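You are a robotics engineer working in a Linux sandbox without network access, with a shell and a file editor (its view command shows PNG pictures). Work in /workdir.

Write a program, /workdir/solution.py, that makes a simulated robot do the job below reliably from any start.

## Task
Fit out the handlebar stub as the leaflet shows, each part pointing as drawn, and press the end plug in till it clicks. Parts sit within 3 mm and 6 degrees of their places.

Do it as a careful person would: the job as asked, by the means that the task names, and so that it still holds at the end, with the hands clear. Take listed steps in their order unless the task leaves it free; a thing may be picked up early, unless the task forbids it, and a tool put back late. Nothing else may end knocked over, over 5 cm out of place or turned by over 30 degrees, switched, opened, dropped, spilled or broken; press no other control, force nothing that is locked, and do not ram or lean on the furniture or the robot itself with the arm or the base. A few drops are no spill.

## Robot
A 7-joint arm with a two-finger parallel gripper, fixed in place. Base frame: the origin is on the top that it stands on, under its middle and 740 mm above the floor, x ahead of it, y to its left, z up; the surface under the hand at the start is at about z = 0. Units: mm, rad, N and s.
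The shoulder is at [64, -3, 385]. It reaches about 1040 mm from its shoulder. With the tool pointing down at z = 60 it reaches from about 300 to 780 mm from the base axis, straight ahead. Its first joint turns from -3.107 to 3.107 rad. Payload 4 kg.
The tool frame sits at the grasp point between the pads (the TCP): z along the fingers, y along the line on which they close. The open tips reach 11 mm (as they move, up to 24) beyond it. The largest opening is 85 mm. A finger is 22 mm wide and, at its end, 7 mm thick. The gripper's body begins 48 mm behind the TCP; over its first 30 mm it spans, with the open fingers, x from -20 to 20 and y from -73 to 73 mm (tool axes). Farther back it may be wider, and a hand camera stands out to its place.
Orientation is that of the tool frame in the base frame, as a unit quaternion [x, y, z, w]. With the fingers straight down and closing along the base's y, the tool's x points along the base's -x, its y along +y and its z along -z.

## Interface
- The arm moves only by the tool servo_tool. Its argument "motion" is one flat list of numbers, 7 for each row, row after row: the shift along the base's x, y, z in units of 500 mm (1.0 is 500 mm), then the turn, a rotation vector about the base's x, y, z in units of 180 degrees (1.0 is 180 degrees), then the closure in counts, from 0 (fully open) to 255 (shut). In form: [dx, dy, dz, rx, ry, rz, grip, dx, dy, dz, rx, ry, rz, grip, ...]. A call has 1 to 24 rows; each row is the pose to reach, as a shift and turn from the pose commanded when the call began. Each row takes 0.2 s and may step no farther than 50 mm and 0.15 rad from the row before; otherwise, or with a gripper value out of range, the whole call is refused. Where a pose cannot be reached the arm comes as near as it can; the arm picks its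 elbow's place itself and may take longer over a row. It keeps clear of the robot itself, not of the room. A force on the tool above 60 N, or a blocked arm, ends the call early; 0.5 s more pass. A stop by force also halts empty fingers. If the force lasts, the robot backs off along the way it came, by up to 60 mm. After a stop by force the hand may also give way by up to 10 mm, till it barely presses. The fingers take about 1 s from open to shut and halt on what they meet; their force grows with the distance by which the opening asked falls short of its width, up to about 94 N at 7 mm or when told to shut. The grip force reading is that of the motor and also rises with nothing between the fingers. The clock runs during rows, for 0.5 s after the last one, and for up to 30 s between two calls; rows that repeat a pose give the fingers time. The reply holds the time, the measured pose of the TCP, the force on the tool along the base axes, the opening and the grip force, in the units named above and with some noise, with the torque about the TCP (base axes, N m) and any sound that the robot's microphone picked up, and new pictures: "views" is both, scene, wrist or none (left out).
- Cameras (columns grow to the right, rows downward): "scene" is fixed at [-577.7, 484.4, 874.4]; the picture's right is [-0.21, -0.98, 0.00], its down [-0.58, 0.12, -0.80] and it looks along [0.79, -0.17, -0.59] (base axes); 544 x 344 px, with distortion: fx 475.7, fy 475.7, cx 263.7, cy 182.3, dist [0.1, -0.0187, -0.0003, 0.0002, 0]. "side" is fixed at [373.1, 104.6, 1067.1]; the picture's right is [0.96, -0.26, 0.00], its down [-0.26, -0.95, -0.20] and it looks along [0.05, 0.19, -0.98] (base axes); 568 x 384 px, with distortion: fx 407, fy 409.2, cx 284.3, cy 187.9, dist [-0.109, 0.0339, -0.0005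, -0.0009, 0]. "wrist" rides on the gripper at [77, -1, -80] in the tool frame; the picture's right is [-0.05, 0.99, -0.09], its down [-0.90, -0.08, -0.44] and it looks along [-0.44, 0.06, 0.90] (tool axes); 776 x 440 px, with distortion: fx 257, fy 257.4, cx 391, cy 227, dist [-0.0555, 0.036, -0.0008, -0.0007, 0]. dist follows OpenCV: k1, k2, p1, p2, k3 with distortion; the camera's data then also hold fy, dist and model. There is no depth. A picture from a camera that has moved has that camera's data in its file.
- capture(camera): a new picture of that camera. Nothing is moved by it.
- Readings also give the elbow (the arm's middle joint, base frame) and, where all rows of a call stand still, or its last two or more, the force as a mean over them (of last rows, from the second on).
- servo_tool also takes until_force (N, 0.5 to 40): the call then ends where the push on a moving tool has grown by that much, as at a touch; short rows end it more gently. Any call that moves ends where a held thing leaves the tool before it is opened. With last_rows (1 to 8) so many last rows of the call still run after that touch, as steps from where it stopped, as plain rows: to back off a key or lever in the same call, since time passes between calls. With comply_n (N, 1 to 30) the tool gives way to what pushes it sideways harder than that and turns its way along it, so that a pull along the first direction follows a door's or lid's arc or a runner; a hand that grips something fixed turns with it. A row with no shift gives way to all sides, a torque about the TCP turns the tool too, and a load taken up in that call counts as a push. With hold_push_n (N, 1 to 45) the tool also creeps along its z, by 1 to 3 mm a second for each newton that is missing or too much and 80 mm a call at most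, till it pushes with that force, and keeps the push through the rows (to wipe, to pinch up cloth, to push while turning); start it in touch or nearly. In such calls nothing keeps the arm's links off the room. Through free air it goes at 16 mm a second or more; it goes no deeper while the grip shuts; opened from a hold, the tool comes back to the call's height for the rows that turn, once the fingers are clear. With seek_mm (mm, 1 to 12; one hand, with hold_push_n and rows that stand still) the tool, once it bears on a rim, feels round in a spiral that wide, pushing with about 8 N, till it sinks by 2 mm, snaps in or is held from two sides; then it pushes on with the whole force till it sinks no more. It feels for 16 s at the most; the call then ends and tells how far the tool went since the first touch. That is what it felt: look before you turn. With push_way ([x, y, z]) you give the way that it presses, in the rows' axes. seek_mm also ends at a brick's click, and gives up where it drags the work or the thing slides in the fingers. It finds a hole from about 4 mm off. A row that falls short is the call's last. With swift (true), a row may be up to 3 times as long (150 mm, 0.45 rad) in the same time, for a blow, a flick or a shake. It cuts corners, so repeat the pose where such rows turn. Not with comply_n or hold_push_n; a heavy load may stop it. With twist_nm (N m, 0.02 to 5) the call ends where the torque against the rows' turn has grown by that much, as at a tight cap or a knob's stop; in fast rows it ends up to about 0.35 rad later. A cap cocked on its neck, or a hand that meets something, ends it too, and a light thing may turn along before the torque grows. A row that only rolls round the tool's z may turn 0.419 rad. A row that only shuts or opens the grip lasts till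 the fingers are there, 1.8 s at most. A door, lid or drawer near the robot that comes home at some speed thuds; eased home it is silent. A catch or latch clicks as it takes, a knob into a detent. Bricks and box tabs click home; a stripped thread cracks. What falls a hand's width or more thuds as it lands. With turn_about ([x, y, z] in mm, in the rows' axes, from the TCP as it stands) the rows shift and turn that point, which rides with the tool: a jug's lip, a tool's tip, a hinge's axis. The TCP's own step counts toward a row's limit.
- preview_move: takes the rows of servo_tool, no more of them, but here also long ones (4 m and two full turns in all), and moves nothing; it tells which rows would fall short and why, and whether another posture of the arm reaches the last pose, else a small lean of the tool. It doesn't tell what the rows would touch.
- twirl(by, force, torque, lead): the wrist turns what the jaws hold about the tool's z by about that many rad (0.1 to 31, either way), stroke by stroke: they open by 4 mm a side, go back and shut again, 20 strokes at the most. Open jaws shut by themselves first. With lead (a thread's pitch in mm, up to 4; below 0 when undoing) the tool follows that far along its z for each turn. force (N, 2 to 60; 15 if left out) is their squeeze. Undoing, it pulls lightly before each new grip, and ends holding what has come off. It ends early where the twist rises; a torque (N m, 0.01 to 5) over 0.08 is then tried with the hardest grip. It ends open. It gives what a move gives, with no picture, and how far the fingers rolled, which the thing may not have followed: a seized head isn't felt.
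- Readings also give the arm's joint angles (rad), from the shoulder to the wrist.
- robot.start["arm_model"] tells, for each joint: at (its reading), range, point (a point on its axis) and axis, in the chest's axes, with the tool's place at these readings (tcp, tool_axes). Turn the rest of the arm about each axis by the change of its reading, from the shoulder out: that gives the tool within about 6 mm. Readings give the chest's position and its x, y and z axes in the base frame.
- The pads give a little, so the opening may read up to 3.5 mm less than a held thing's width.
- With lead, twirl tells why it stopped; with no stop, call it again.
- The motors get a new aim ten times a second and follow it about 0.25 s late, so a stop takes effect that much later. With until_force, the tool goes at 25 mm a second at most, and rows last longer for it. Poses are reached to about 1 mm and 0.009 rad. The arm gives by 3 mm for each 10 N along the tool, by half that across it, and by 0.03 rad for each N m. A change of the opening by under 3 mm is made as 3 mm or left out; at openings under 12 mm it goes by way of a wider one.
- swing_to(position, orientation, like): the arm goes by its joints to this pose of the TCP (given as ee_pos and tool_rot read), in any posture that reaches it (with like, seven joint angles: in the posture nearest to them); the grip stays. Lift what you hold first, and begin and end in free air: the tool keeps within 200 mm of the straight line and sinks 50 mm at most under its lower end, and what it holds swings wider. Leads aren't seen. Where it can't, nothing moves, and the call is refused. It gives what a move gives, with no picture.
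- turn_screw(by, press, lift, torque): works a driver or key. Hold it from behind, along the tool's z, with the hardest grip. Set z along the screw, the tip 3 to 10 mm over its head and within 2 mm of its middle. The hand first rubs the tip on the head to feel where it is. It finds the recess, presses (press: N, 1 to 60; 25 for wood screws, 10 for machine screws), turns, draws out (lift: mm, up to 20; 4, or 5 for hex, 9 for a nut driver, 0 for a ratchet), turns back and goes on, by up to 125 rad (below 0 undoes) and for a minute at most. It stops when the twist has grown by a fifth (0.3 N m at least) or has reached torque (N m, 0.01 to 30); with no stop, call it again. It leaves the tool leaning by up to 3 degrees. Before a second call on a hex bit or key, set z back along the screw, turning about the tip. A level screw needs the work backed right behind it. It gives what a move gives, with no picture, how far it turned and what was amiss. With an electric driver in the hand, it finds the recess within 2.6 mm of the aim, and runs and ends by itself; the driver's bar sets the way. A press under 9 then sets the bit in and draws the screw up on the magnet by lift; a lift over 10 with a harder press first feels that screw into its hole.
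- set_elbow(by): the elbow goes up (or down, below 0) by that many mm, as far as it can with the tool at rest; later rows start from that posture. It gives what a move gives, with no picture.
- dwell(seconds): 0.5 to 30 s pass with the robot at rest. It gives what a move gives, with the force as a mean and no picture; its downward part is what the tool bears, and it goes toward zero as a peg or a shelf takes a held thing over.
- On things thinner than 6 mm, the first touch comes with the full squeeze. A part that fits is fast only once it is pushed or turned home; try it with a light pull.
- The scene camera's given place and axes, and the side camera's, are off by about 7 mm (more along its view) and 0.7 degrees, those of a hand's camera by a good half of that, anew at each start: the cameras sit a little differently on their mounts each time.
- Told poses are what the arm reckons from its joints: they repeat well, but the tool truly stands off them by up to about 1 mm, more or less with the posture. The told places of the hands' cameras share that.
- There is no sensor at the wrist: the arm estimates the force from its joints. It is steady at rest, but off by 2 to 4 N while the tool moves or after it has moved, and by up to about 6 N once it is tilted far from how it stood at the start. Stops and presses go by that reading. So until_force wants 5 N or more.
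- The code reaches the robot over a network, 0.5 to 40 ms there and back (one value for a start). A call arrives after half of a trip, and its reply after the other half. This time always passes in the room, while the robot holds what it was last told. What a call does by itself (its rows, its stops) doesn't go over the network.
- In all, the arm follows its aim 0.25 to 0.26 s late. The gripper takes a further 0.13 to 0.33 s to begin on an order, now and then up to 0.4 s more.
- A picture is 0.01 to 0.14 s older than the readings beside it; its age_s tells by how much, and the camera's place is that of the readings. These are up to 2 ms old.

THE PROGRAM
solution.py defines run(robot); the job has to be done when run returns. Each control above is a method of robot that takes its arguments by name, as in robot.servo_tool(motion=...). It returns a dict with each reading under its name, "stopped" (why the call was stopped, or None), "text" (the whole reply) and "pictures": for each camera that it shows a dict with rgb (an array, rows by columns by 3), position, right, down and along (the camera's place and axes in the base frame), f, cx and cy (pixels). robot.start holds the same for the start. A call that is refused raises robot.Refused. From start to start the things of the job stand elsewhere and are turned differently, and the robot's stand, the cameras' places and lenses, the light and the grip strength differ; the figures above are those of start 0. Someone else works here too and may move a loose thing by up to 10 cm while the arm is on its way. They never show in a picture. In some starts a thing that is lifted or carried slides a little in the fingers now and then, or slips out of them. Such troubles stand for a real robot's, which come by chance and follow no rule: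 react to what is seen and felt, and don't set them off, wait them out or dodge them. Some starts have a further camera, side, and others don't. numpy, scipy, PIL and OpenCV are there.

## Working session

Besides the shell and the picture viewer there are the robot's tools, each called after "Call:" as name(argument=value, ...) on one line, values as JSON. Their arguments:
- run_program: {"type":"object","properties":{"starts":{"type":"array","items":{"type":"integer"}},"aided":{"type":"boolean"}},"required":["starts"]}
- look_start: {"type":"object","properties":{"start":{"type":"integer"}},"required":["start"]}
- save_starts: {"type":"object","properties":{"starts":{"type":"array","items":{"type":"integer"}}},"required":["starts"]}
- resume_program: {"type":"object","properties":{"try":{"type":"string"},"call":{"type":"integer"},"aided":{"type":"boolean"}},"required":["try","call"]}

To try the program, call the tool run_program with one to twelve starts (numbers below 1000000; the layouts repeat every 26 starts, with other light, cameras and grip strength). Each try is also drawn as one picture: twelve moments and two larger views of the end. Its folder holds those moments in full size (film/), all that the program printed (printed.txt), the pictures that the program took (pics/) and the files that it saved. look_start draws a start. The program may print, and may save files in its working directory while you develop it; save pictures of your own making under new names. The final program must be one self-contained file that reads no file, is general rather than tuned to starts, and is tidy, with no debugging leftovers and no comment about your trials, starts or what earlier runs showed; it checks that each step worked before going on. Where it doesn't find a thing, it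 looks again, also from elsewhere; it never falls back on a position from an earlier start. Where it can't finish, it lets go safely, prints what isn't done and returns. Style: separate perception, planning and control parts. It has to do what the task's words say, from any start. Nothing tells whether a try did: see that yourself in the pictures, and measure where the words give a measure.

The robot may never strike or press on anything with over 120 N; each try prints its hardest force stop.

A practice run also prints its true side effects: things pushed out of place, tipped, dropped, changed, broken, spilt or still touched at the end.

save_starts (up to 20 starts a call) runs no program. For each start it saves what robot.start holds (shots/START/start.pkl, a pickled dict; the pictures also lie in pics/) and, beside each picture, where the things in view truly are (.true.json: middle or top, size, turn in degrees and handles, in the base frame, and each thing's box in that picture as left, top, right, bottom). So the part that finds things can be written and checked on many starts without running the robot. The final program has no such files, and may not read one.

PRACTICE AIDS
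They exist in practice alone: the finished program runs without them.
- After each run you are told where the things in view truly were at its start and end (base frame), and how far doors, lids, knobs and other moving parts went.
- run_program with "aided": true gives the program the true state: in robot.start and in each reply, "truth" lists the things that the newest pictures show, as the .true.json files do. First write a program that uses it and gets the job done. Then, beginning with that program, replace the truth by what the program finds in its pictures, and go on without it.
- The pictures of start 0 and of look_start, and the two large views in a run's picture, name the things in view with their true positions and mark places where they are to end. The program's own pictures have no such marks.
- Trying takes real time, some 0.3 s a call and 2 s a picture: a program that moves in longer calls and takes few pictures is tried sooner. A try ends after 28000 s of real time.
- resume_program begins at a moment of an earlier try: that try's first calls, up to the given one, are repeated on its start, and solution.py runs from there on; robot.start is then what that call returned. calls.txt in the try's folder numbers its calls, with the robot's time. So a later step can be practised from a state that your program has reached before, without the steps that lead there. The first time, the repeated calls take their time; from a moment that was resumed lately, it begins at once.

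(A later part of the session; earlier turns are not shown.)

```bash
cd /workdir && cat src/b_models.py && cat src/f_scene.py
```

```text
# =============================================================================
# Models of the parts, the stub and the hand
# =============================================================================

BORE = 11.45
TUBE_RADIUS = 11.1
TUBE_TOP = 206.5
COLLAR_TOP = 22.0

# Logarithms of red over green and blue over green against white paper, and of the
# brightness against the top: the usual values, then their spreads.
COLOURS = {
    "teal": ((-0.15, 0.0, -0.3), (0.07, 0.08, 0.35)),
    "steel": ((0.02, 0.0, 0.0), (0.07, 0.1, 0.6)),
    "grey": ((-0.01, 0.02, -0.27), (0.05, 0.08, 0.3)),
    "white": ((-0.01, -0.01, 0.35), (0.05, 0.07, 0.25)),
    "black": ((0.06, -0.04, -1.3), (0.12, 0.18, 0.45)),
    "yellow": ((0.13, -0.85, 0.12), (0.1, 0.3, 0.3)),
    "brass": ((0.26, -0.75, -0.3), (0.13, 0.3, 0.45)),
    "orange": ((0.52, -0.6, -0.1), (0.18, 0.35, 0.4)),
    "blue": ((-0.25, 0.68, -0.2), (0.25, 0.26, 0.5)),
}


def sleeve(colour, radius, height):
    """A bored round body, as its chamfered edges show it."""
    return Rod(colour, (0, 0, 0.4), (0, 0, height - 0.4), radius, BORE)


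def mark(height, *corners):
    return [(x, y, height) for x, y in corners]


STUB = Shape(
    Box("teal", (-44.8, 44.8), (-34.8, 34.8), (0.3, 7.5)),
    Rod("teal", (0, 0, 7.5), (0, 0, COLLAR_TOP - 0.5), 17),
    Rod("steel", (0, 0, COLLAR_TOP), (0, 0, 186), TUBE_RADIUS, rims=(0,)),
    Rod("steel", (0, 0, 185), (0, 0, TUBE_TOP), TUBE_RADIUS, 8.9, rims=(1,)),
    marks=[mark(8, (21.6, -5.1), (31, -5.1), (31, -12.3), (44.5, 0), (31, 12.3),
                (31, 5.1), (21.6, 5.1))])
TUBE_END = Shape(Rod("steel", (0, 0, 170), (0, 0, TUBE_TOP), TUBE_RADIUS, 8.9, rims=(1,)))


@dataclass(frozen=True)
class Pinch:
    """A place for the pads on an upright part. Their lowest corner goes a depth below
    the centre. Yaws are the sides on which the hand's camera may be, and lean is the
    best lean toward that side (degrees). Spots tell where on the pads the centre may
    lie, from -1 at one edge to 1 at the other."""

    centre: tuple
    width: float
    depth: float
    yaws: tuple = tuple(range(0, 360, 15))
    lean: float = 0
    cost: float = 0.0
    spots: tuple = (0,)


def awkward_pinch(width, height):
    """On the bored body from any side, if only with the edges of the pads."""
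    return Pinch((0, 0, height / 2), width, height / 2 - 1.5, tuple(range(0, 360, 10)),
                 cost=2.5, spots=(0, -0.8, 0.8))


@dataclass(frozen=True, eq=False)
class Kind:
    """A kind of part. Its frame has z along the bore and, once it is fitted as the
    leaflet draws it, x along the arrow on the stub's foot. A round one is the same at
    any turn about z, a reversible one when turned over about x. Fallen lists the
    directions that may point up when it lies on another face. Spans are the centres,
    directions and widths of the pinches that then suit it best. Slack is the angle
    (degrees) by which it may seem to point wrong before it is set straight. Slides are
    the heights over its seat at which it may be let go, with their costs."""

    name: str
    height: float
    shape: Shape
    pinches: tuple
    fallen: tuple
    spans: tuple = ()
    round: bool = False
    reversible: bool = False
    soft: bool = False
    slack: float = 3.5
    slides: tuple = ((0, 0), (5, 0.6), (12, 1.2), (25, 2))

    def tilt(self, up):
        """How far from upright it is with this direction up."""
        return np.arccos(np.clip(abs(up[2]) if self.reversible else up[2], -1, 1))

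    def stands(self, pose):
        return self.tilt(pose.R[2]) < 4 * DEG

    def reversal(self, scale):
        return Pose(turn(X * np.pi), self.height * scale * Z)


BLADE = [(50.1, 0, 14.5), (45.2, 0, 35.4), (46.1, 0, 60.1), (53.1, 0, 90.6), (60.1, 0, 102.6)]

SHIFTER = Kind(
    "gear shifter", 14,
    Shape(sleeve("grey", 15.6, 14),
          Box("grey", (-48.6, -14.6), (-15.1, 15.1), (0.8, 13.5)),
          Box("yellow", (-71.4, -48.6), (-11.7, -5.2), (2.9, 13.1)),
          marks=[mark(14, (-44.4, -6.1), (-22, -6.1), (-22, 6.1), (-44.4, 6.1))]),
    pinches=(Pinch((-34, 0, 7), 31, 5.5, (180,)), Pinch((-30, 0, 7), 31, 5.5, (0,)),
             Pinch((0, 0, 7), 31.2, 5.5, (-20, 0, 20), cost=0.5), awkward_pinch(31.2, 14),
             Pinch((-42, 0, 7), 31, 5.5, (180,), cost=0.8, spots=(0, -0.6, 0.6)),
             Pinch((-16.5, 0, 7), 64.4, 5.5, (90, 270), cost=1.5, spots=(-0.7, 0.7))),
    fallen=(-Z, Y, -Y))
LEVER = Kind(
    "brake lever", 16,
    Shape(sleeve("steel", 15.7, 16),
          Box("steel", (-22.7, -15), (-5.6, 5.6), (2.4, 13.4)),
          Box("steel", (15, 58), (-6.4, 6.4), (0.8, 15.2)),
          *[Rod("black", a, b, 5, rims=()) for a, b in zip(BLADE[:3], BLADE[1:4])],
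          Rod("black", BLADE[3], BLADE[4], 5, rims=(1,))),
    pinches=(Pinch((53, 0, 90), 10, 12, (180,), lean=-10),
             Pinch((53, 0, 90), 10, 12, (0,), cost=0.8), awkward_pinch(31.4, 16)),
    fallen=((-0.16, 1, 0), (-0.16, -1, 0), (-1, 0, 0.07)))
BELL = Kind(
    "bell", 12,
    Shape(sleeve("black", 15, 12),
          Box("black", (-5.8, 5.8), (-22.1, -14), (0.6, 4)),
          Box("black", (-5.8, 5.8), (-22.1, -19), (4, 25.4)),
          Rod("brass", (0, -22.1, 21.4), (0, -27.8, 21.4), 17.6, rims=(0,)),
          Dome("brass", (0, -27.3, 21.4), (0, -40.8, 21.4), 17.6)),
    pinches=(Pinch((0, 0, 6), 30, 4.5, tuple(range(45, 136, 15))),
             Pinch((0, -25, 21.4), 35.2, 10, (90, 270), cost=0.8), awkward_pinch(30, 12)),
    fallen=(Y, (0, 0.41, 0.91), (0, -0.59, -0.81), (1, -0.1, 0.1), (-1, -0.1, 0.1)),
    spans=(((0, -12.9, 15.5), Y, 56),))
RING = Kind(
    "lock ring", 10, Shape(sleeve("orange", 16, 10)),
    pinches=(Pinch((0, 0, 5), 32, 3.5),), fallen=(X,), round=True, reversible=True,
    slides=((0, 0), (15, 0.4), (30, 0.75), (45, 1.1)))
GRIP = Kind(
    "rubber grip", 96, Shape(sleeve("black", 15.5, 96)),
    pinches=(Pinch((0, 0, 82), 31, 13),), fallen=(X,), round=True, reversible=True, soft=True,
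    slides=((0, 0), (5, 0.1), (15, 0.4), (30, 1)))
BAR_END = Kind(
    "bar end", 24,
    Shape(sleeve("blue", 16.5, 24),
          Box("blue", (-23, -15.5), (-5.7, 5.7), (6.2, 17.8)),
          Rod("blue", (13, 0, 12), (114.1, 0, 12), 11.1, rims=(1,))),
    pinches=(Pinch((0, 0, 12), 33, 9, (160, 180, 200)),
             Pinch((0, 0, 12), 33, 9, (-20, 0, 20), cost=0.3),
             Pinch((40, 0, 12), 22.2, 9, (0, 180), cost=0.6), awkward_pinch(33, 24)),
    fallen=((-0.05, 1, 0),), spans=(((0, 13.5, 12), Z, 24), ((0, -13.5, 12), Z, 24)),
    reversible=True, slack=2.5)
PLUG = Kind(
    "end plug", 9,
    Shape(Rod("white", (0, 0, 0.3), (0, 0, 7.8), 14),
          Rod("white", (0, 0, -14), (0, 0, 0.3), 8.3, rims=(0,))),
    pinches=(Pinch((0, 0, 4), 28, 5),), fallen=(-Z, (0.93, 0, 0.37), X), round=True,
    slides=((4, 0),))

LEAFLET_ORDER = (SHIFTER, LEVER, BELL, RING, GRIP, RING, BAR_END, PLUG)

MAST = np.array([-70, 115])
ROBOT_STAND = Body(Shape(Box("black", (-130, 135), (-145, 230), (0, 115)),
                         Rod("black", (*MAST, 100), (*MAST, 700), 90),
                         Rod("white", (60, 0, 100), (60, 0, 440), 75)), Pose())

OPENINGS, COUNTS = (0, 13.1, 31.9, 52.1, 69.5, 85.2), (255, 215, 160, 100, 50, 0)
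PAD_WIDTH, PAD_LENGTH = 22, 37.5
PAD_MIDDLE = Pose(p=14 * Z)
OPEN_PAD_EDGES = np.vstack([
    line_samples(*np.multiply(line, (1, side, 1)), pitch) for side in (-1, 1) for *line, pitch in [
        ((-11, 42.6, -22), (-11, 42.6, 6), 1), ((-6, 42.6, 11), (6, 42.6, 11), 1),
        ((9.6, 44, 9.6), (9.6, 48.5, 9.6), 0.3), ((11, 44, -26.5), (11, 49, -26.5), 0.5),
        ((9, 42.6, -26.5), (-9, 42.6, -26.5), 2)]])


def finger_reach(opening):
    """How far the finger tips stand beyond the TCP: they swing on links."""
    return 24 - 57.15 + np.sqrt(57.15 ** 2 - (opening / 2 - 6.2) ** 2)


def link(a, b, width, thickness):
    """A bar of a finger's linkage between two (y, z) places of the tool frame."""
    a, b = np.array([0, *a]), np.array([0, *b])
    slant = turn(X * np.arctan2(a[1] - b[1], b[2] - a[2]))
    return Box("black", (-width / 2, width / 2), (-thickness / 2, thickness / 2),
               (-4, np.linalg.norm(b - a) + 4), Pose(slant, a))


def finger_solids(opening):
    tip, y = finger_reach(opening), opening / 2
    knee = np.interp(opening, (13, 85), (56, 63)), np.interp(opening, (13, 85), (-63, -84))
    solids = []
    for side in (-1, 1):
        solids += [
            Box("black", (-11, 11), (side * y, side * (y + 7)), (tip - PAD_LENGTH, tip)),
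            Box("black", (-7.5, 7.5), (side * (y + 6), side * (y + 13)), (tip - 42, tip - 4.5)),
            link((side * (y + 7.5), tip - 45), (side * (y + 24), tip - 48), 27, 13),
            link((side * (y + 7), tip - 45), (side * 12.7, -76), 37, 12),
            link((side * (y + 25), tip - 48), (side * knee[0], knee[1]), 39, 12),
            link((side * 30, -84), (side * knee[0], knee[1]), 20, 20)]
    return solids


PALM = (Box("black", (-16, 16), (-24, 24), (-70, -48)),
        Box("black", (-18, 18), (-42, 42), (-100, -66)),
        Rod("black", (0, 0, -97), (0, 0, -250), 39))


def hand_in_sight(tool, opening):
    """What the hand's camera sees of the hand."""
    return Body(Shape(*finger_solids(opening), *PALM), tool)


class Hand:
    """The gripper with its camera, whose pose is given, in the tool frame."""

    def __init__(self, camera):
        self.wrist = Shape(*PALM,
                           Rod("white", (0, 0, -245), (0, 0, -350), 52),
                           Box("black", (-55, -33), (-18, 18), (-116, -79)),
                           Box("white", (30, 77), (-47, 47), (-162, -136)),
                           Box("black", (-13, 13), (-13, 13), (-27, -1), camera),
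                           Rod("black", (35, 0, -117), camera((0, 0, -18)), 7))

    @lru_cache(64)
    def pieces(self, opening):
        """Pads, links and wrist, each with the distance that it keeps from things."""
        fingers = finger_solids(opening)
        pads = fingers[0], fingers[len(fingers) // 2]
        return ((Shape(*pads), 1), (Shape(*[s for s in fingers if s not in pads]), 3),
                (self.wrist, 6))


# =============================================================================
# Perception: the scene
# =============================================================================

ALL_YAWS = np.arange(0, 360, 15) * DEG
ALL_DIRECTIONS = [np.sqrt(1 - z * z) * heading(2.4 * i) + z * Z
                  for i, z in enumerate(np.linspace(-0.97, 0.97, 36))]


def find_stub(views, near):
    """The stub as the hand's camera shows it round a place, or None."""
    calibrate_on_fingers(views)
    found = []
    for foot in [near, *spot_stub_feet(views)[:4]]:
        if np.linalg.norm(foot - near) < 350 and any(v.shows(foot[None])[0] for v in views):
            search = Search(STUB, 1.0, views, Palette(views, foot))
            for guess in search.guesses([foot], 0, [np.eye(3)], ALL_YAWS)[:2]:
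                stub = refine(guess, views, (10, 10, 5, 0, 0, 0.2), (5, 3, 2, 1.5))
                found.append((search.merit(stub), stub))
    merit, stub = max(found, key=lambda result: result[0], default=(0, None))
    return stub if merit > 0.25 else None


@dataclass(eq=False)
class Part:
    """One of the leaflet's parts. It has no body while its place isn't known. Tried
    are the grasps in which it has been let go in order to stand it up."""

    kind: Kind
    body: Body = None
    tried: tuple = ()

    @property
    def upright(self):
        return self.kind.stands(self.body.pose)


@dataclass(frozen=True)
class Play:
    """How far a part may be off along and round three axes, as a rule and after a jolt,
    and the blurs with which it is fitted as a rule."""

    usual: tuple
    jolt: tuple
    blurs: tuple = (3, 2, 1.2, 0.8)


STANDING = Play((1.5, 1.5, 0.3, 0, 0, 2 * DEG), (10, 10, 0, 0, 0, 0.2))
LYING = Play((1.5, 1.5, 0.4, DEG, DEG, 2 * DEG), (10, 10, 0, 0, 0, 0.2))
IN_HAND = Play((0.1,) * 3 + (0.1 * DEG,) * 3, (7, 0, 7, 0.15, 0.15, 0.15), (1.2, 0.8))
ON_STUB = Play((0.2, 0.2, 0.15, 0.3 * DEG, 0.3 * DEG, 2 * DEG), (0, 0, 12, 0, 0, 0.25))


class Scene:
    """The stub, the parts and the room round them. The stack holds the fitted parts."""

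    def __init__(self, stub, views):
        calibrate_on_fingers(views)
        self.palette = Palette(views, stub.pose.p)
        search = Search(STUB, 1.0, views[::2], self.palette)
        guesses = search.guesses([stub.middle], 0, [np.eye(3)], ALL_YAWS)
        self.stub, = calibrate((guesses or [stub])[:1], views, (5, 3, 2, 1.5, 1))
        self.relief = Relief(self.stub.pose.p)
        self.parts, self.stack = [Part(kind) for kind in LEAFLET_ORDER], []
        self.lost_at, self.clutter = [], np.zeros_like(self.relief.nearby)
        self.find_missing(views)
        found = [p for p in self.loose if p.body.axis[2] > 0.999]
        self.stub, *bodies = calibrate([self.stub] + [p.body for p in found], views, (1.5, 1, 0.7))
        for part, body in zip(found, bodies):
            part.body = body

    @property
    def level(self):
        return self.stub.pose.p[2]

    @property
    def tube_top(self):
        return self.stub.point(TUBE_TOP * Z)

    @property
    def missing(self):
        return [part for part in self.parts if part.body is None]

    @property
    def loose(self):
        return [part for part in self.parts if part.body and part not in self.stack]

    @property
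    def due(self):
        """The parts that may go on next."""
        return [part for part in self.parts
                if part not in self.stack and part.kind is LEAFLET_ORDER[len(self.stack)]]

    def bodies(self, but=None):
        return [self.stub] + [p.body for p in self.parts if p.body and p is not but]

    def seat(self, part):
        """The part's body as the leaflet draws it."""
        step = (self.stack.index(part) if part in self.stack
                else LEAFLET_ORDER.index(part.kind, len(self.stack)))
        below = sum(kind.height for kind in LEAFLET_ORDER[:step])
        height = TUBE_TOP if part.kind is PLUG else COLLAR_TOP + below
        return Body(part.kind.shape, Pose(self.stub.pose.R, self.stub.point(height * Z)),
                    self.stub.scale)

    def off_tube(self, body):
        """How far the tube's end is from the line of a part's bore."""
        return np.hypot(*body.pose.local(self.tube_top)[:2])

    def on_tube(self, body):
        return self.off_tube(body) < 6 and body.corners[:, 2].min() < self.tube_top[2] - 3.5

    def yaw_on_stub(self, body):
        return bearing(body.pose.R[:, 0] @ self.stub.pose.R)

    def sits_well(self, part):
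        """Whether a fitted part points as drawn and is down. A plug is down at its click."""
        down = part.kind is PLUG or part.body.pose.p[2] < self.seat(part).pose.p[2] + 4
        return down and (part.kind.round or abs(self.yaw_on_stub(part.body)) < part.kind.slack * DEG)

    def search_for(self, part, views, alone=True):
        return Search(part.kind.shape, self.stub.scale, views, self.palette, self.bodies(part), alone)

    def sight(self, part, body, views):
        """How many times over the views show a body of the part."""
        return sum(view.shows(body.skin, self.bodies(part)).mean() for view in views)

    def locate(self, part, views):
        """The part's body on the top, or None. It is looked for upright, then fallen, then
        leaning on something; the less likely a pose is, the more merit it has to show."""
        search, allowed = self.search_for(part, views), self.relief.top & ~self.clutter
        seeds, best, score = search.seeds(self.relief.places + 8 * Z, allowed, 6), None, 0
        for ups, count, leeway, doubt, enough in (
                ([Z], 4, (5, 5, 0, 0, 0, 0.2), 0, 1),
                (part.kind.fallen, 8, (5, 5, 0.3, 0.05, 0.05, 0.2), 0.05, 0.42),
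                (ALL_DIRECTIONS, 16, (5, 5, 2, 0.2, 0.2, 0.2), 0.09, 0.33)):
            rests = [turn_onto(unit(up), Z) for up in ups]
            for guess in search.guesses(seeds[:1 + 24 // len(ups)], self.level, rests, ALL_YAWS, 3)[:count]:
                body = refine(guess, views, leeway, (4, 2.5, 1.5, 1), search.known)
                merit = search.merit(body) - doubt
                if merit > score and allowed[self.relief.index(body.middle)] and self.sight(part, body, views) > 1.4:
                    best, score = body, merit
            if score > enough:
                return best
        return None

    def locate_on_stub(self, part, views):
        """The body of the part that went on last, or None. It may be at any height and
        turn, or hang cocked on the tube's end."""
        search, seat = self.search_for(part, views, alone=False), self.seat(part)
        turns = [seat.pose.R @ turn(Z * yaw) for yaw in ([0] if part.kind.round else ALL_YAWS)]
        level = [Pose(rotation, seat.pose.p + rise * Z) for rotation in turns
                 for rise in np.arange(0, self.tube_top[2] - seat.pose.p[2] + 1, 8)]
        cocked = [Pose(turn(heading(side) * tilt * DEG) @ rotation, self.tube_top - 4 * Z)
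                  for rotation in turns for side in ALL_YAWS[::2] for tilt in (12, 28)]
        bodies = []
        for poses, leeway in ((level, (0.2, 0.2, 1, 0.005, 0.005, 0.2)), (cocked, (1, 1, 1, 0.1, 0.1, 0.2))):
            bodies += [refine(guess, views, leeway, (4, 2.5, 1.5, 1), search.known, guess.pose)
                       for guess in sorted(map(seat.at, poses), key=search.colour_share)[-4:]]
        return search.best(bodies, 0.33)

    def find_missing(self, views):
        """Looks for the parts that are missing, and for those that seem to have moved."""
        for view in views:
            self.relief.carve(view, self.palette)
        moved = [part for part in self.loose if self.sight(part, part.body, views) > 1.5
                 and support(part.body, views, self.bodies(part)) < 0.35]
        plainest_last = BAR_END, RING, GRIP, SHIFTER, BELL, PLUG, LEVER
        for part in sorted(self.missing + moved, key=lambda p: plainest_last.index(p.kind)):
            part.body = self.locate(part, views) or part.body
        if not self.missing:
            self.clutter = np.isfinite(self.relief.heights(self.bodies()))

    def forget(self, part):
        self.lost_at.append(np.append(part.body.middle[:2], self.level))
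        part.body = None

    def watch(self, view):
        """Forgets the loose parts in whose place the view shows the bare top."""
        for part in self.loose:
            inside, others = part.body.point(part.kind.shape.filling[::7]), self.bodies(part)
            seen = view.shows(inside, others)
            bare = sample(self.palette.read(view)[1], view.project(inside[seen]))
            if seen.mean() > 0.5 and bare.mean() > 0.6 and support(part.body, [view], others) < 0.3:
                self.forget(part)

    def follow(self, part, views, play, frame=None, earlier=()):
        """Fits a part anew, also to the earlier views unless it has had a jolt since.
        Tells whether the views bear it out, as far as they show it."""
        others = self.bodies(part)
        frame = frame or Pose(p=part.body.pose.p if part in self.stack else part.body.middle)
        if self.sight(part, part.body, views) < 0.25:
            return True
        body = refine(part.body, [*earlier, *views], play.usual, play.blurs, others, frame)
        nudges = [0 * np.array(play.jolt)] + [sign * n for n in np.diag(play.jolt) if n.any() for sign in (-1, 1)]
        starts = [frame @ Pose(turn(n[3:]), n[:3]) @ frame.inverse() @ part.body.pose for n in nudges]
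        bodies = [body] + [refine(body.at(start), views, np.maximum(np.divide(play.jolt, 4.5), play.usual),
                                  (8, 5, 3, 2, 1.2, 0.8), others, frame) for start in starts]
        supports = [support(b, views, others) - 0.15 * (b is not body) for b in bodies]
        if max(supports) < 0.27:
            return False
        body = bodies[np.argmax(supports)]
        unspun = Pose(turn_onto(part.body.axis, body.axis) @ part.body.pose.R, body.pose.p)
        part.body = body.at(unspun) if part.kind.round else body
        return True

    def check_stack(self, views):
        """Fits the parts on the stub anew. Forgets the last one if it isn't there."""
        last = self.stack[-1]
        for part in self.stack[:-1]:
            if not part.kind.round:
                self.follow(part, views, ON_STUB)
        self.follow(last, views, ON_STUB)
        body = (self.search_for(last, views, alone=False).best([last.body], 0.25)
                or self.locate_on_stub(last, views))
        if body:
            last.body = body
        else:
            self.forget(self.stack.pop())

    def tube_offset(self, view):
        """How far the tube's end seems to stand off its place from the arm's posture."""
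        end = replace(self.stub, shape=TUBE_END)
        seen = refine(end, [view], (0.3, 0.3, 0.12, 0, 0, 0), (2.5, 1.5, 1), self.bodies()[1:])
        return seen.pose.p - end.pose.p
```

```bash
cd /workdir && cat src/h_plan.py
```

```text
# =============================================================================
# Planning
# =============================================================================

def tool_turn(yaw, lean=0.0):
    """The tool pointing down with its camera toward yaw; a lean lowers the camera."""
    return turn(Z * yaw) @ turn(Y * lean) @ np.diag([1.0, -1.0, -1.0])


class Kinematics:
    """The arm's postures with the elbow up."""

    def __init__(self, start):
        model = start["arm_model"]
        chest = Pose(np.transpose(start["chest axes"]), start["chest position"])
        self.known = np.array(model["at"])
        self.limits = np.array(model["range"])
        self.pivots, self.axes = chest(model["point"]), unit(model["axis"]) @ chest.R.T
        self.tool = chest @ Pose(Rotation.from_matrix(model["tool_axes"]).as_matrix().T, model["tcp"])
        self.stretched, pivots, axes = self.forward(np.zeros(7))
        self.senses = np.sign(axes[:, 1] + axes[:, 2])
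        self.shoulder = np.append(pivots[0, :2], pivots[1, 2])
        self.sideways = pivots[5, 1] - pivots[0, 1]
        self.upper, self.fore, self.hand = np.diff([*pivots[1::2, 2], self.stretched.p[2]])
        self.spans = (abs(self.upper + self.fore * np.exp(1j * (self.limits[3, 1] - 0.04))),
                      self.upper + self.fore - 11)

    def forward(self, joints):
        """The tool's pose, and each joint's pivot and axis."""
        moved, pivots, axes = Pose(), [], []
        for pivot, axis, angle in zip(self.pivots, self.axes, joints - self.known):
            pivots.append(moved(pivot))
            axes.append(moved.R @ axis)
            moved = moved @ Pose().turned(turn(axis * angle), pivot)
        return moved @ self.tool, np.array(pivots), np.array(axes)

    def wrist(self, tool):
        """The wrist's place from the shoulder."""
        return tool((0, 0, -self.hand)) - self.shoulder

    def reaches(self, tool):
        wrist = self.wrist(tool)
        return np.hypot(*wrist[:2]) > 150 and self.spans[0] < np.linalg.norm(wrist) < self.spans[1]

    def drawn_in(self, tool):
        """The tool's pose, drawn toward the robot as far as it takes to reach it."""
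        wrist = self.wrist(tool)
        excess = np.hypot(*wrist[:2]) - np.sqrt((self.spans[1] - 1) ** 2 - wrist[2] ** 2)
        return tool.shifted(-max(excess, 0) * heading(bearing(wrist)))

    def posture(self, tool, near=None):
        """Joint angles for a pose in reach, continuing those of a pose nearby."""
        wrist = self.wrist(tool)
        radius = np.hypot(*wrist[:2])
        out = np.sqrt(radius ** 2 - self.sideways ** 2)
        waist = bearing(wrist) - np.arcsin(self.sideways / radius)
        elbow = np.arccos(np.clip((out ** 2 + wrist[2] ** 2 - self.upper ** 2 - self.fore ** 2)
                                  / (2 * self.upper * self.fore), -1, 1))
        lift = np.arctan2(out, wrist[2]) - np.arctan2(
            self.fore * np.sin(elbow), self.upper + self.fore * np.cos(elbow))
        rest = (turn(Z * waist) @ turn(Y * (lift + elbow))).T @ tool.R @ self.stretched.R.T
        joints = self.senses * [waist, lift, 0, elbow, np.arctan2(rest[1, 2], rest[0, 2]),
                                angle_between(rest[:, 2], Z), np.arctan2(rest[2, 1], -rest[2, 0])]
        near = np.zeros(7) if near is None else near
        if abs(wrap(joints[4] - near[4])) > np.pi / 2 + abs(joints[5]):
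            joints[4:] = joints[4] + np.pi, -joints[5], joints[6] + np.pi
        return near + wrap(joints - near)

    def legs(self, joints, tool):
        """Poses and postures that lead from the joints to the tool's pose without sinking."""
        start = self.forward(joints)[0]
        low, high = (self.limits + (0.02, -0.02)).T
        end, legs = np.clip(self.posture(tool), low, high), []
        for share in np.linspace(0, 1, 2 + int(np.abs(end - joints).max()))[1:-1]:
            posture = joints + share * (end - joints)
            pose = self.forward(posture)[0]
            tilt = angle_between(pose.R[2], start.R[2] + share * (tool.R[2] - start.R[2]))
            height = start.toward(tool, share).p[2] + 80 * tilt
            raised = self.posture(self.drawn_in(pose.shifted((height - pose.p[2]) * Z)), posture)
            raised[5] = min(raised[5], high[5] - 0.05)
            legs.append((self.forward(raised)[0], posture))
        return legs + [(tool, end)]

    def strain(self, joints):
        """Grows from 0 as joints come near their ends and the upper arm near the robot's
        mast; over 1 the other joints can't make up for it."""
        upper_arm = np.linspace(self.shoulder, self.forward(joints)[1][3], 20)[:, :2]
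        crowding = max(0, 140 - np.linalg.norm(upper_arm - MAST, axis=1).min()) / 60
        joints = joints.copy()
        if abs(joints[5]) < 0.25:
            joints[4], joints[6] = 0, joints[4] + joints[6]
        room = np.minimum(joints - self.limits[:, 0], self.limits[:, 1] - joints)
        return crowding + max(0, 0.7 - 2 * room[[4, 6]].min(), 1.2 - 6 * room[[0, 1, 5]].min())


# Looks at a place: the camera's side (degrees from the far one), how far out and how high.
FIRST_LOOKS = ((150, 100, 400), (90, 60, 400))
SURVEY = ((150, 160, 345), (120, 15, 300), (90, 160, 345), (30, 160, 345), (0, 15, 300),
          (-30, 160, 345), (-90, 160, 345), (-120, 15, 300), (-150, 160, 345))
SEARCH = ((135, 70, 330), (45, 70, 330), (-45, 70, 330), (-135, 70, 330))
INSPECTION = ((150, 80, 305), (30, 80, 305), (-90, 80, 305))
STRAIGHT_DOWN = ((90, 0, 305), (-90, 0, 305), (0, 0, 305))


def viewpoints(kinematics, place, looks):
    """The tool's poses for those of the looks that the arm can take."""
    poses = []
    for side, out, height in looks:
        yaw = bearing(place - kinematics.shoulder) + side * DEG
        tool = Pose(tool_turn(yaw, -out / 16 * DEG), place + out * heading(yaw) + height * Z)
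        poses.append(kinematics.drawn_in(tool))
    return [p for p in poses if kinematics.reaches(p) and kinematics.strain(kinematics.posture(p)) < 1]


LEANS = range(-55, 46, 5)


@dataclass(frozen=True, eq=False)
class Grasp:
    """The tool's pose in a part's frame. Grasps of one family mount a part alike."""

    tool: Pose
    width: float
    cost: float = 0.0
    family: tuple = ()

    @property
    def spot(self):
        return self.tool(PAD_MIDDLE.p)


def pinching_pose(centre, width, depth, yaw, lean, spot=0):
    """The tool's pose with the centre at a spot of the pads' breadth at its height."""
    side, slope = (1 if lean >= 0 else -1), max(np.tan(abs(lean)), 1e-6)
    far = max(-depth / slope, depth * slope - PAD_WIDTH / np.cos(lean))
    corner = centre - depth * Z - side * np.interp(spot, (-1, 1), (far, depth * slope)) * heading(yaw)
    rotation = tool_turn(yaw, lean)
    return Pose(rotation, corner - rotation @ (side * PAD_WIDTH / 2, 0, finger_reach(width)))


@lru_cache(16)
def grasps_of(kind, scale):
    """All grasps of an upright part, the best first."""
    found = [Grasp(pinching_pose(np.multiply(p.centre, scale), p.width * scale,
                                 (p.depth + 1.5) * scale - 1.5, yaw * DEG, lean * DEG, spot),
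                   p.width * scale, p.cost + abs(lean - p.lean) / (50 if lean > 0 else 35) + abs(spot),
                   (p, lean, 0 if kind.round else yaw, spot))
             for p in kind.pinches for yaw in p.yaws for lean in LEANS for spot in p.spots]
    return sorted(found, key=lambda grasp: grasp.cost)


def fallen_grasps(kind, body):
    """All grasps of a part that lies on another face."""
    up, floor, found = body.pose.R[2], body.corners[:, 2].min(), []
    waists = [waist for solid in kind.shape.solids for waist in solid.waists(up)]
    for i, (centre, across, width) in enumerate([*waists, *kind.spans]):
        if abs(across @ up) < 0.3 and 8 < width < 60:
            cost = np.linalg.norm(centre - kind.shape.middle) / 40 if i < len(waists) else -1
            cost += 2 * (abs(across @ up) > 0.15)
            centre, width = body.point(centre), width * body.scale
            for side, lean, spot in lattice((-90, 90), LEANS, (0, -0.5, 0.5)).reshape(-1, 3):
                tool = body.pose.inverse() @ pinching_pose(
                    centre, width, min(centre[2] - floor - 0.8, 8),
                    bearing(body.pose.R @ across) + side * DEG, lean * DEG, spot)
                if kind.reversible and tool.R[2, 2] > 0:
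                    tool = kind.reversal(body.scale) @ tool
                found.append(Grasp(tool, width, cost + abs(lean) / 100 + abs(spot), (*centre, side, spot)))
    return found


def rough_grasps(body):
    """Grasps from all sides that are good enough to draw a body over the top, the best first."""
    floor, found = body.corners[:, 2].min(), []
    for centre in [body.point(solid.ball[0]) for solid in body.shape.solids if solid.ball[1] > 12]:
        for spot, lean, yaw in lattice((0, -0.7, 0.7), LEANS[::2], ALL_YAWS).reshape(-1, 3):
            tool = pinching_pose(centre, 30, min(centre[2] - floor - 0.8, 8), yaw, lean * DEG, spot)
            x, y, z = tool.local(body.skin).T
            between = y[(np.abs(x) < PAD_WIDTH / 2 + 1) & (z < finger_reach(30) + 1)]
            width = np.ptp(between) if len(between) else 0
            if 8 < width < 65:
                tool = tool @ Pose(p=(between.min() + width / 2) * Y)
                found.append(Grasp(body.pose.inverse() @ tool, width,
                                   max(0, width - 33) / 8 + abs(lean) / 60 + 2 * abs(spot)))
    return sorted(found, key=lambda grasp: grasp.cost)


@dataclass(frozen=True)
class Release:
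    """How a part is let go over the origin of a level top, and how it then comes to lie."""

    held: Pose
    lying: Pose
    cost: float


def best_release(kind, scale, grasp, hand):
    """The release that leaves a part most nearly upright after the shortest fall."""
    shape, away, best = kind.shape, -grasp.tool.R[:, 2], None
    middle, axis = shape.middle * scale, unit(np.cross(away, Z))
    pieces = [(middle - grasp.tool(piece.corners), distance) for spare in (0, 9)
              for piece, distance in hand.pieces(round(grasp.width + spare))]
    for tilt in np.arange(0, angle_between(away, Z) + DEG, 5 * DEG):
        held = turn(axis * tilt)
        height = max(shape.standing_height(held[2]) * scale + 0.3,
                     *[(arms @ held[2]).max() + distance for arms, distance in pieces])
        fall = height - shape.standing_height(held[2]) * scale
        if best is None or best.cost > 0.3 + fall / 4:
            rest = max((shape.settled(*turn(axis * (tilt + doubt))[2].round(2)) for doubt in (0, 10 * DEG)),
                       key=kind.tilt) if tilt else Z
            rest = Z if rest[2] > 0.99 else rest
            low = shape.standing_height(rest) * scale + 0.3
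            best = cheapest([best, Release(
                Pose(held, height * Z) @ Pose(p=-middle),
                Pose(turn_onto(held @ rest, Z) @ held, low * Z) @ Pose(p=-middle),
                0.3 * (tilt > 0) + fall / 4 + (height - low) / 12 + 4 * kind.tilt(rest))])
    return best


@dataclass(eq=False)
class Access:
    """A way for the hand to a body: poses from the grasp up to where the arm may swing."""

    body: Body
    grasp: Grasp
    opening: float
    poses: list
    cost: float
    blockers: list

    def stretch(self, start, end):
        """The poses on the way from one height of the tool to another."""
        x, y, z = np.transpose([pose.p for pose in self.poses])
        passed = sorted(z[(z - start) * (z - end) < 0], reverse=bool(end < start))
        return [Pose(self.poses[0].R, (np.interp(h, z, x), np.interp(h, z, y), h))
                for h in (*passed, end)]

    def in_grasp(self, grasp):
        return replace(self, grasp=grasp, body=self.body.at(self.poses[0] @ grasp.tool.inverse()))

    def ending_at(self, tool):
        return replace(self, poses=[tool.shifted(pose.p - self.poses[0].p) for pose in self.poses])

    def passing(self, tool):
        on_way, = self.stretch(tool.p[2], tool.p[2])
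        return self.ending_at(tool.shifted(self.poses[0].p - on_way.p))


Purpose = Enum("Purpose", "MOUNT SHIFT DRAG STRAIGHTEN")


@dataclass
class Move:
    """Which part to take next, how to take it and how to put it on the stub or the top."""

    purpose: Purpose
    part: Part
    picking: Access
    placing: Access

    @property
    def cost(self):
        return self.picking.cost + self.placing.cost


def cheapest(options):
    return min(filter(None, options), key=lambda option: option.cost, default=None)


class Planner:
    """Chooses grasps and ways for the hand in the scene as it stands. A tight planner
    keeps no margin from the things that aren't modelled."""

    BLOCKED = 4.0

    def __init__(self, scene, hand, kinematics, shunned=(), tight=False):
        self.scene, self.hand, self.kinematics, self.shunned = scene, hand, kinematics, shunned
        margin = ndimage.minimum_filter if tight else ndimage.maximum_filter
        self.heights = margin(scene.relief.heights(scene.bodies()), 3)
        self.scale, self.swing_level = scene.stub.scale, scene.tube_top[2] + 70
        self.known_sites = {}

    def way_up(self, tool, body, straight, aside):
        """Poses from the tool's up to the swing level, or None if some are out of reach."""
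        poses = [tool] + ([tool.shifted(aside + 50 * Z)] if aside.any() else [])
        rise = self.swing_level - min(body.corners[:, 2].min(), tool.p[2] - 22)
        high = tool.shifted(aside + rise * Z)
        if not self.kinematics.reaches(high):
            poses.append(tool.shifted(aside + straight * Z))
        poses.append(self.kinematics.drawn_in(high))
        return poses if all(map(self.kinematics.reaches, poses)) else None

    def arm_strain(self, poses):
        """The strain on the way down, and more than 1 if the forearm nears the stub."""
        joints, strain = None, 0
        for share in (0, 0.4, 0.7, 1):
            place = poses[-1].p + share * (poses[0].p - poses[-1].p)
            joints = self.kinematics.posture(Pose(poses[0].R, place), joints)
            strain = max(strain, self.kinematics.strain(joints))
        pivots = self.kinematics.forward(joints)[1]
        forearm = Rod("white", pivots[3], pivots[5], 75)
        return strain + 2 * (forearm.distance(self.scene.tube_top) < 0)

    def over_relief(self, poses, opening):
        """Whether the hand stays above the top and what isn't modelled on it."""
        for shape, distance in self.hand.pieces(round(opening)):
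            if poses[0](shape.corners)[:, 2].min() < self.scene.level + distance - 0.5:
                return False
            for pose in poses:
                points = pose(shape.skin(10))
                if (points[:, 2] < self.heights[self.scene.relief.index(points)]).any():
                    return False
        return True

    def clearance(self, poses, opening, body, carried=None):
        """The spare room between a body and the hand, with what it carries, on its way."""
        shifts = np.vstack([np.linspace(a.p, b.p, 2 + int(np.linalg.norm(b.p - a.p) / 7))
                            for a, b in zip(poses, poses[1:])]) - poses[0].p
        pieces = [(Body(shape, poses[0]), d) for shape, d in self.hand.pieces(round(opening))]
        room = 20.0
        for piece, distance in pieces + ([(carried, None)] if carried else []):
            corners = piece.corners
            low, high = corners.min(0) + shifts.min(0) - 25, corners.max(0) + shifts.max(0) + 25
            points = body.skin[np.all((body.skin > low) & (body.skin < high), 1)]
            if len(points):
                if piece is carried:
                    distance = min(0, piece.shape.gap(piece.own(points)) - 4)
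                passing = shifts[shifts[:, 2] <= points[:, 2].max() - low[2]]
                swept = piece.own((points - passing[:, None]).reshape(-1, 3))
                room = min(room, piece.shape.gap(swept) * piece.scale - distance)
        return room

    def access(self, part, body, grasp, on_stub=False, aslant=False):
        """The best way to a part's body in a grasp, or None. A leaning hand comes from
        above if it can, or rather along its fingers if it is to come aslant."""
        tool = body.pose @ grasp.tool
        if not self.kinematics.reaches(tool) or any(tool.distance(p, 100) < 40 for p in self.shunned):
            return None
        straight = self.scene.tube_top[2] + 30 - body.corners[:, 2].min() if on_stub else 60
        asides = [0 * Z] + ([] if on_stub or tool.R[2, 2] < -0.97 else [-50 * heading(bearing(tool.R[:, 2]))])
        for aside in asides[::-1] if aslant else asides:
            poses = self.way_up(tool, body, straight, aside)
            strain = self.arm_strain(poses) if poses else 2
            if strain <= 1 and self.clearance([tool, tool], grasp.width + 4, body) > 0:
                found = None
                for spare in (9,) if on_stub else (18, 9):
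                    option = Access(body, grasp, grasp.width + spare, poses,
                                    strain + 0.3 * aside.any() + 0.2 * (spare < 18), [])
                    found = cheapest([found, self.checked(option, part, on_stub)])
                    if found and found.cost < option.cost + 0.2 and not found.blockers:
                        break
                if found:
                    return found
        return None

    def checked(self, access, part, on_stub):
        """The access with the cost of tight places and of loose parts in its way, or None."""
        poses, opening, body = access.poses, access.opening, access.body
        if not self.over_relief(poses, opening) or self.clearance(poses, opening, body) < 0:
            return None
        tightest, blockers = 20, []
        for fixed in [self.scene.stub, *[p.body for p in self.scene.stack if p is not part], ROBOT_STAND]:
            room = self.clearance(poses, opening, fixed, None if on_stub else body)
            if room < (0 if on_stub else 2):
                return None
            tightest = tightest if on_stub else min(tightest, room)
        for other in self.scene.loose:
            if other is not part:
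                room = self.clearance(poses, opening, other.body, body)
                if room < 2.5 or (on_stub and body.distance(other.body.skin).min() < 3):
                    blockers.append(other)
                else:
                    tightest = min(tightest, room)
        return replace(access, blockers=blockers,
                       cost=access.cost + max(0, 10 - tightest) / 15 + self.BLOCKED * len(blockers))

    def picking(self, part, grasp):
        """The best way to a loose part, the grasp's own cost included."""
        body = part.body
        poses = [body.pose] + [body.pose @ part.kind.reversal(body.scale)] * part.kind.reversible
        way = cheapest(self.access(part, body.at(pose), grasp) for pose in poses
                       if (pose.R @ grasp.tool.R)[2, 2] < -0.4)
        return way and replace(way, cost=way.cost + grasp.cost)

    def mounting(self, part, grasp, yaws=None):
        """The best way to bring a part down the stub. Where the hand has no room, the
        part slides the last bit."""
        seat, best = self.scene.seat(part), None
        for slide, cost in part.kind.slides:
            for yaw in yaws or (ALL_YAWS if part.kind.round else [0]):
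                if best is None or best.cost > cost + 0.25:
                    body = seat.at(seat.pose @ Pose(turn(Z * yaw), slide * Z))
                    found = self.access(part, body, grasp, on_stub=True)
                    best = cheapest([best, found and replace(found, cost=found.cost + cost)])
        return best

    def mountings(self, part):
        """The ways to mount a part in its better grasps, the best first."""
        ways, found = {}, []
        for grasp in grasps_of(part.kind, self.scale):
            if all(grasp.cost < way.grasp.cost + way.cost + 0.5 for way in found):
                if grasp.family not in ways:
                    ways[grasp.family] = self.mounting(part, grasp)
                if ways[grasp.family]:
                    found.append(ways[grasp.family].in_grasp(grasp))
        return sorted(found, key=lambda way: way.grasp.cost + way.cost)

    def release(self, part, grasp):
        return best_release(part.kind, self.scale, grasp, self.hand)

    def righting_grasps(self, part, body):
        """The grasps of a fallen part, first those in which it can best be stood up.
        Spots at which that has been tried before come later."""
        def cost(grasp):
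            tries = sum(np.linalg.norm(grasp.spot - other.spot) < 15 for other in part.tried)
            return grasp.cost + self.release(part, grasp).cost + tries

        return sorted((replace(grasp, cost=cost(grasp)) for grasp in fallen_grasps(part.kind, body)),
                      key=lambda grasp: grasp.cost)

    def handiness(self, part):
        """How free and easy to reach each place on the top is; 0 where there is no room."""
        scene, relief = self.scene, self.scene.relief
        free = np.isinf(self.heights)
        for body in scene.bodies(part) + [scene.seat(p) for p in scene.parts] + [ROBOT_STAND]:
            free[relief.index(body.skin)] = False
        radius = np.linalg.norm((relief.places - self.kinematics.shoulder)[..., :2], axis=2)
        room = relief.depth_in(free & relief.nearby)
        return (200 + np.minimum(room, 110 + room / 5) - np.abs(radius - 510) / 4) * (room > 35)

    def roomy_places(self, part):
        """Places on the top for a part, the handiest first, and one near where it is."""
        places, score = self.scene.relief.places, self.handiness(part)
        peaks = (score == ndimage.maximum_filter(score, 11)) & (score > 0)
        near = (score - np.linalg.norm(places - part.body.middle, axis=2)).argmax()
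        found = [*places[peaks][np.argsort(-score[peaks])[:5]], places.reshape(-1, 3)[near]]
        return [(x, y, self.scene.level) for x, y, _ in found]

    def sites(self, part, lying):
        """Level frames on the top for a part that will lie so, each with the cost of
        taking it from there as the next move needs, the best first."""
        body, wanted, found = part.body.at(lying), {}, []
        upright = part.kind.stands(lying)
        for grasp in ([way.grasp for way in self.mountings(part)] if upright
                      else self.righting_grasps(part, body)):
            wanted.setdefault(grasp.family, grasp)
        for rank, place in enumerate(self.roomy_places(part)):
            frames = [Pose(turn(Z * yaw), place) for yaw in ALL_YAWS[::2]]
            ways = [cheapest(self.access(part, body.at(frame @ lying), grasp)
                             for grasp in list(wanted.values())[:3]) for frame in frames]
            ways = [cheapest(ways)] * len(ways) if part.kind.round and upright else ways
            found += [((way.cost if way else self.BLOCKED) + rank / 10, frame)
                      for way, frame in zip(ways, frames)]
        return sorted(found, key=lambda option: option[0])

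    def track_is_free(self, part, picking, end):
        """Whether a part that was taken so can go just over the top to the tool's end pose."""
        kinematics, relief, start = self.kinematics, self.scene.relief, picking.poses[0]
        joints, width = kinematics.posture(start, kinematics.posture(picking.poses[-1])), picking.grasp.width
        for i, share in enumerate(np.linspace(0, 1, 2 + int(start.distance(end, 100) / 15))[1:]):
            tool = start.toward(end, share)
            body, joints = part.body.at(tool @ picking.grasp.tool.inverse()), kinematics.posture(tool, joints)
            if (not kinematics.reaches(tool) or kinematics.strain(joints) > 0.7
                    or not self.over_relief([tool], width)
                    or i > 1 and np.isfinite(self.heights[relief.index(body.skin)]).any()
                    or any(self.clearance([tool, tool], width, other, body) < min(2 * i, 5)
                           for other in self.scene.bodies(part) + [ROBOT_STAND])):
                return False
        return True

    def setting_down(self, part, grasp, drawn_from=None):
        """The best way to put a held part on the top, or None. A part that is drawn from
        where it was taken needs a free track."""
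        release, best = self.release(part, grasp), None
        key = (part, *release.lying.R.round(1).ravel())
        if key not in self.known_sites:
            self.known_sites[key] = self.sites(part, release.lying)
        for cost, frame in self.known_sites[key]:
            body = part.body.at(frame @ release.held)
            if cost < (best.cost if best else 2 if drawn_from else np.inf) and body.distance_moved(part.body) > 25:
                way = self.access(part, body, grasp, aslant=not part.kind.stands(release.held))
                if way and not way.blockers and (not drawn_from or self.track_is_free(part, drawn_from, way.poses[0])):
                    best = cheapest([best, replace(way, cost=way.cost + cost)])
        return best

    def shifting(self, part, waiting=()):
        """A move that brings a part to a better place or stands it up, or first shifts
        one that is in its way."""
        pickings = []
        for grasp in (grasps_of(part.kind, self.scale) if part.upright
                      else self.righting_grasps(part, part.body)):
            if sum(way.cost < grasp.cost + 0.2 for way in pickings) < 6:
                way = self.picking(part, grasp)
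                if way and not set(way.blockers) & set(waiting):
                    pickings.append(way)
        pickings.sort(key=lambda way: way.cost)
        free, best = [way for way in pickings if not way.blockers][:8], None
        for purpose in [Purpose.DRAG] * bool(part.upright) + [Purpose.SHIFT]:
            moves = (Move(purpose, part, way, self.setting_down(part, way.grasp, purpose is Purpose.DRAG and way))
                     for way in free)
            best = best or cheapest(move for move in moves if move.placing)
        for blocker in dict.fromkeys(p for way in pickings for p in way.blockers):
            best = best or self.shifting(blocker, (*waiting, part))
        return best or self.dragging(part)

    def dragging(self, part):
        """A move that draws a part out of a spot where it can't be taken, or None."""
        body = part.body
        shifts = np.array([0 * Z] + [far * heading(yaw) for far in (60, 120) for yaw in ALL_YAWS[::2]])
        scores = self.handiness(part)[self.scene.relief.index(body.middle + shifts)]
        shifts = [shifts[i] for i in np.argsort(-scores) if scores[i] > scores[0] + 10]
        for picking in (self.access(part, body, grasp) for grasp in rough_grasps(body) if shifts):
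            for shift in shifts if picking and not picking.blockers else ():
                placing = self.access(part, body.at(body.pose.shifted(shift)), picking.grasp)
                if placing and not placing.blockers and self.track_is_free(part, picking, placing.poses[0]):
                    return Move(Purpose.DRAG, part, picking, placing)
        return None

    def straightening(self, part):
        """A move that turns a fitted part toward its seat and brings it down, or None."""
        yaw = self.scene.yaw_on_stub(part.body)
        yaw -= 0 if part.kind.round else np.clip(yaw, -40 * DEG, 40 * DEG)
        for grasp in grasps_of(part.kind, self.scale):
            picking = self.access(part, part.body, grasp, on_stub=True)
            placing = picking and self.mounting(part, grasp, [yaw])
            if placing and not picking.blockers + placing.blockers:
                return Move(Purpose.STRAIGHTEN, part, picking, placing)
        return None

    def next_move(self, parts):
        """The move that brings one of these like parts nearer to being fitted, or None."""
        placings, best = self.mountings(parts[0]), None
        if not placings:
            return None
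        if placings[0].blockers:
            return self.shifting(placings[0].blockers[0])
        for placing in placings:
            for part in parts:
                promising = not best or placing.grasp.cost + placing.cost < best.cost
                if part.upright and promising and not placing.blockers:
                    picking = self.picking(part, placing.grasp)
                    if picking and not picking.blockers:
                        best = cheapest([best, Move(Purpose.MOUNT, part, picking, placing)])
        for part in parts:
            best = best or self.shifting(part)
        return best
```

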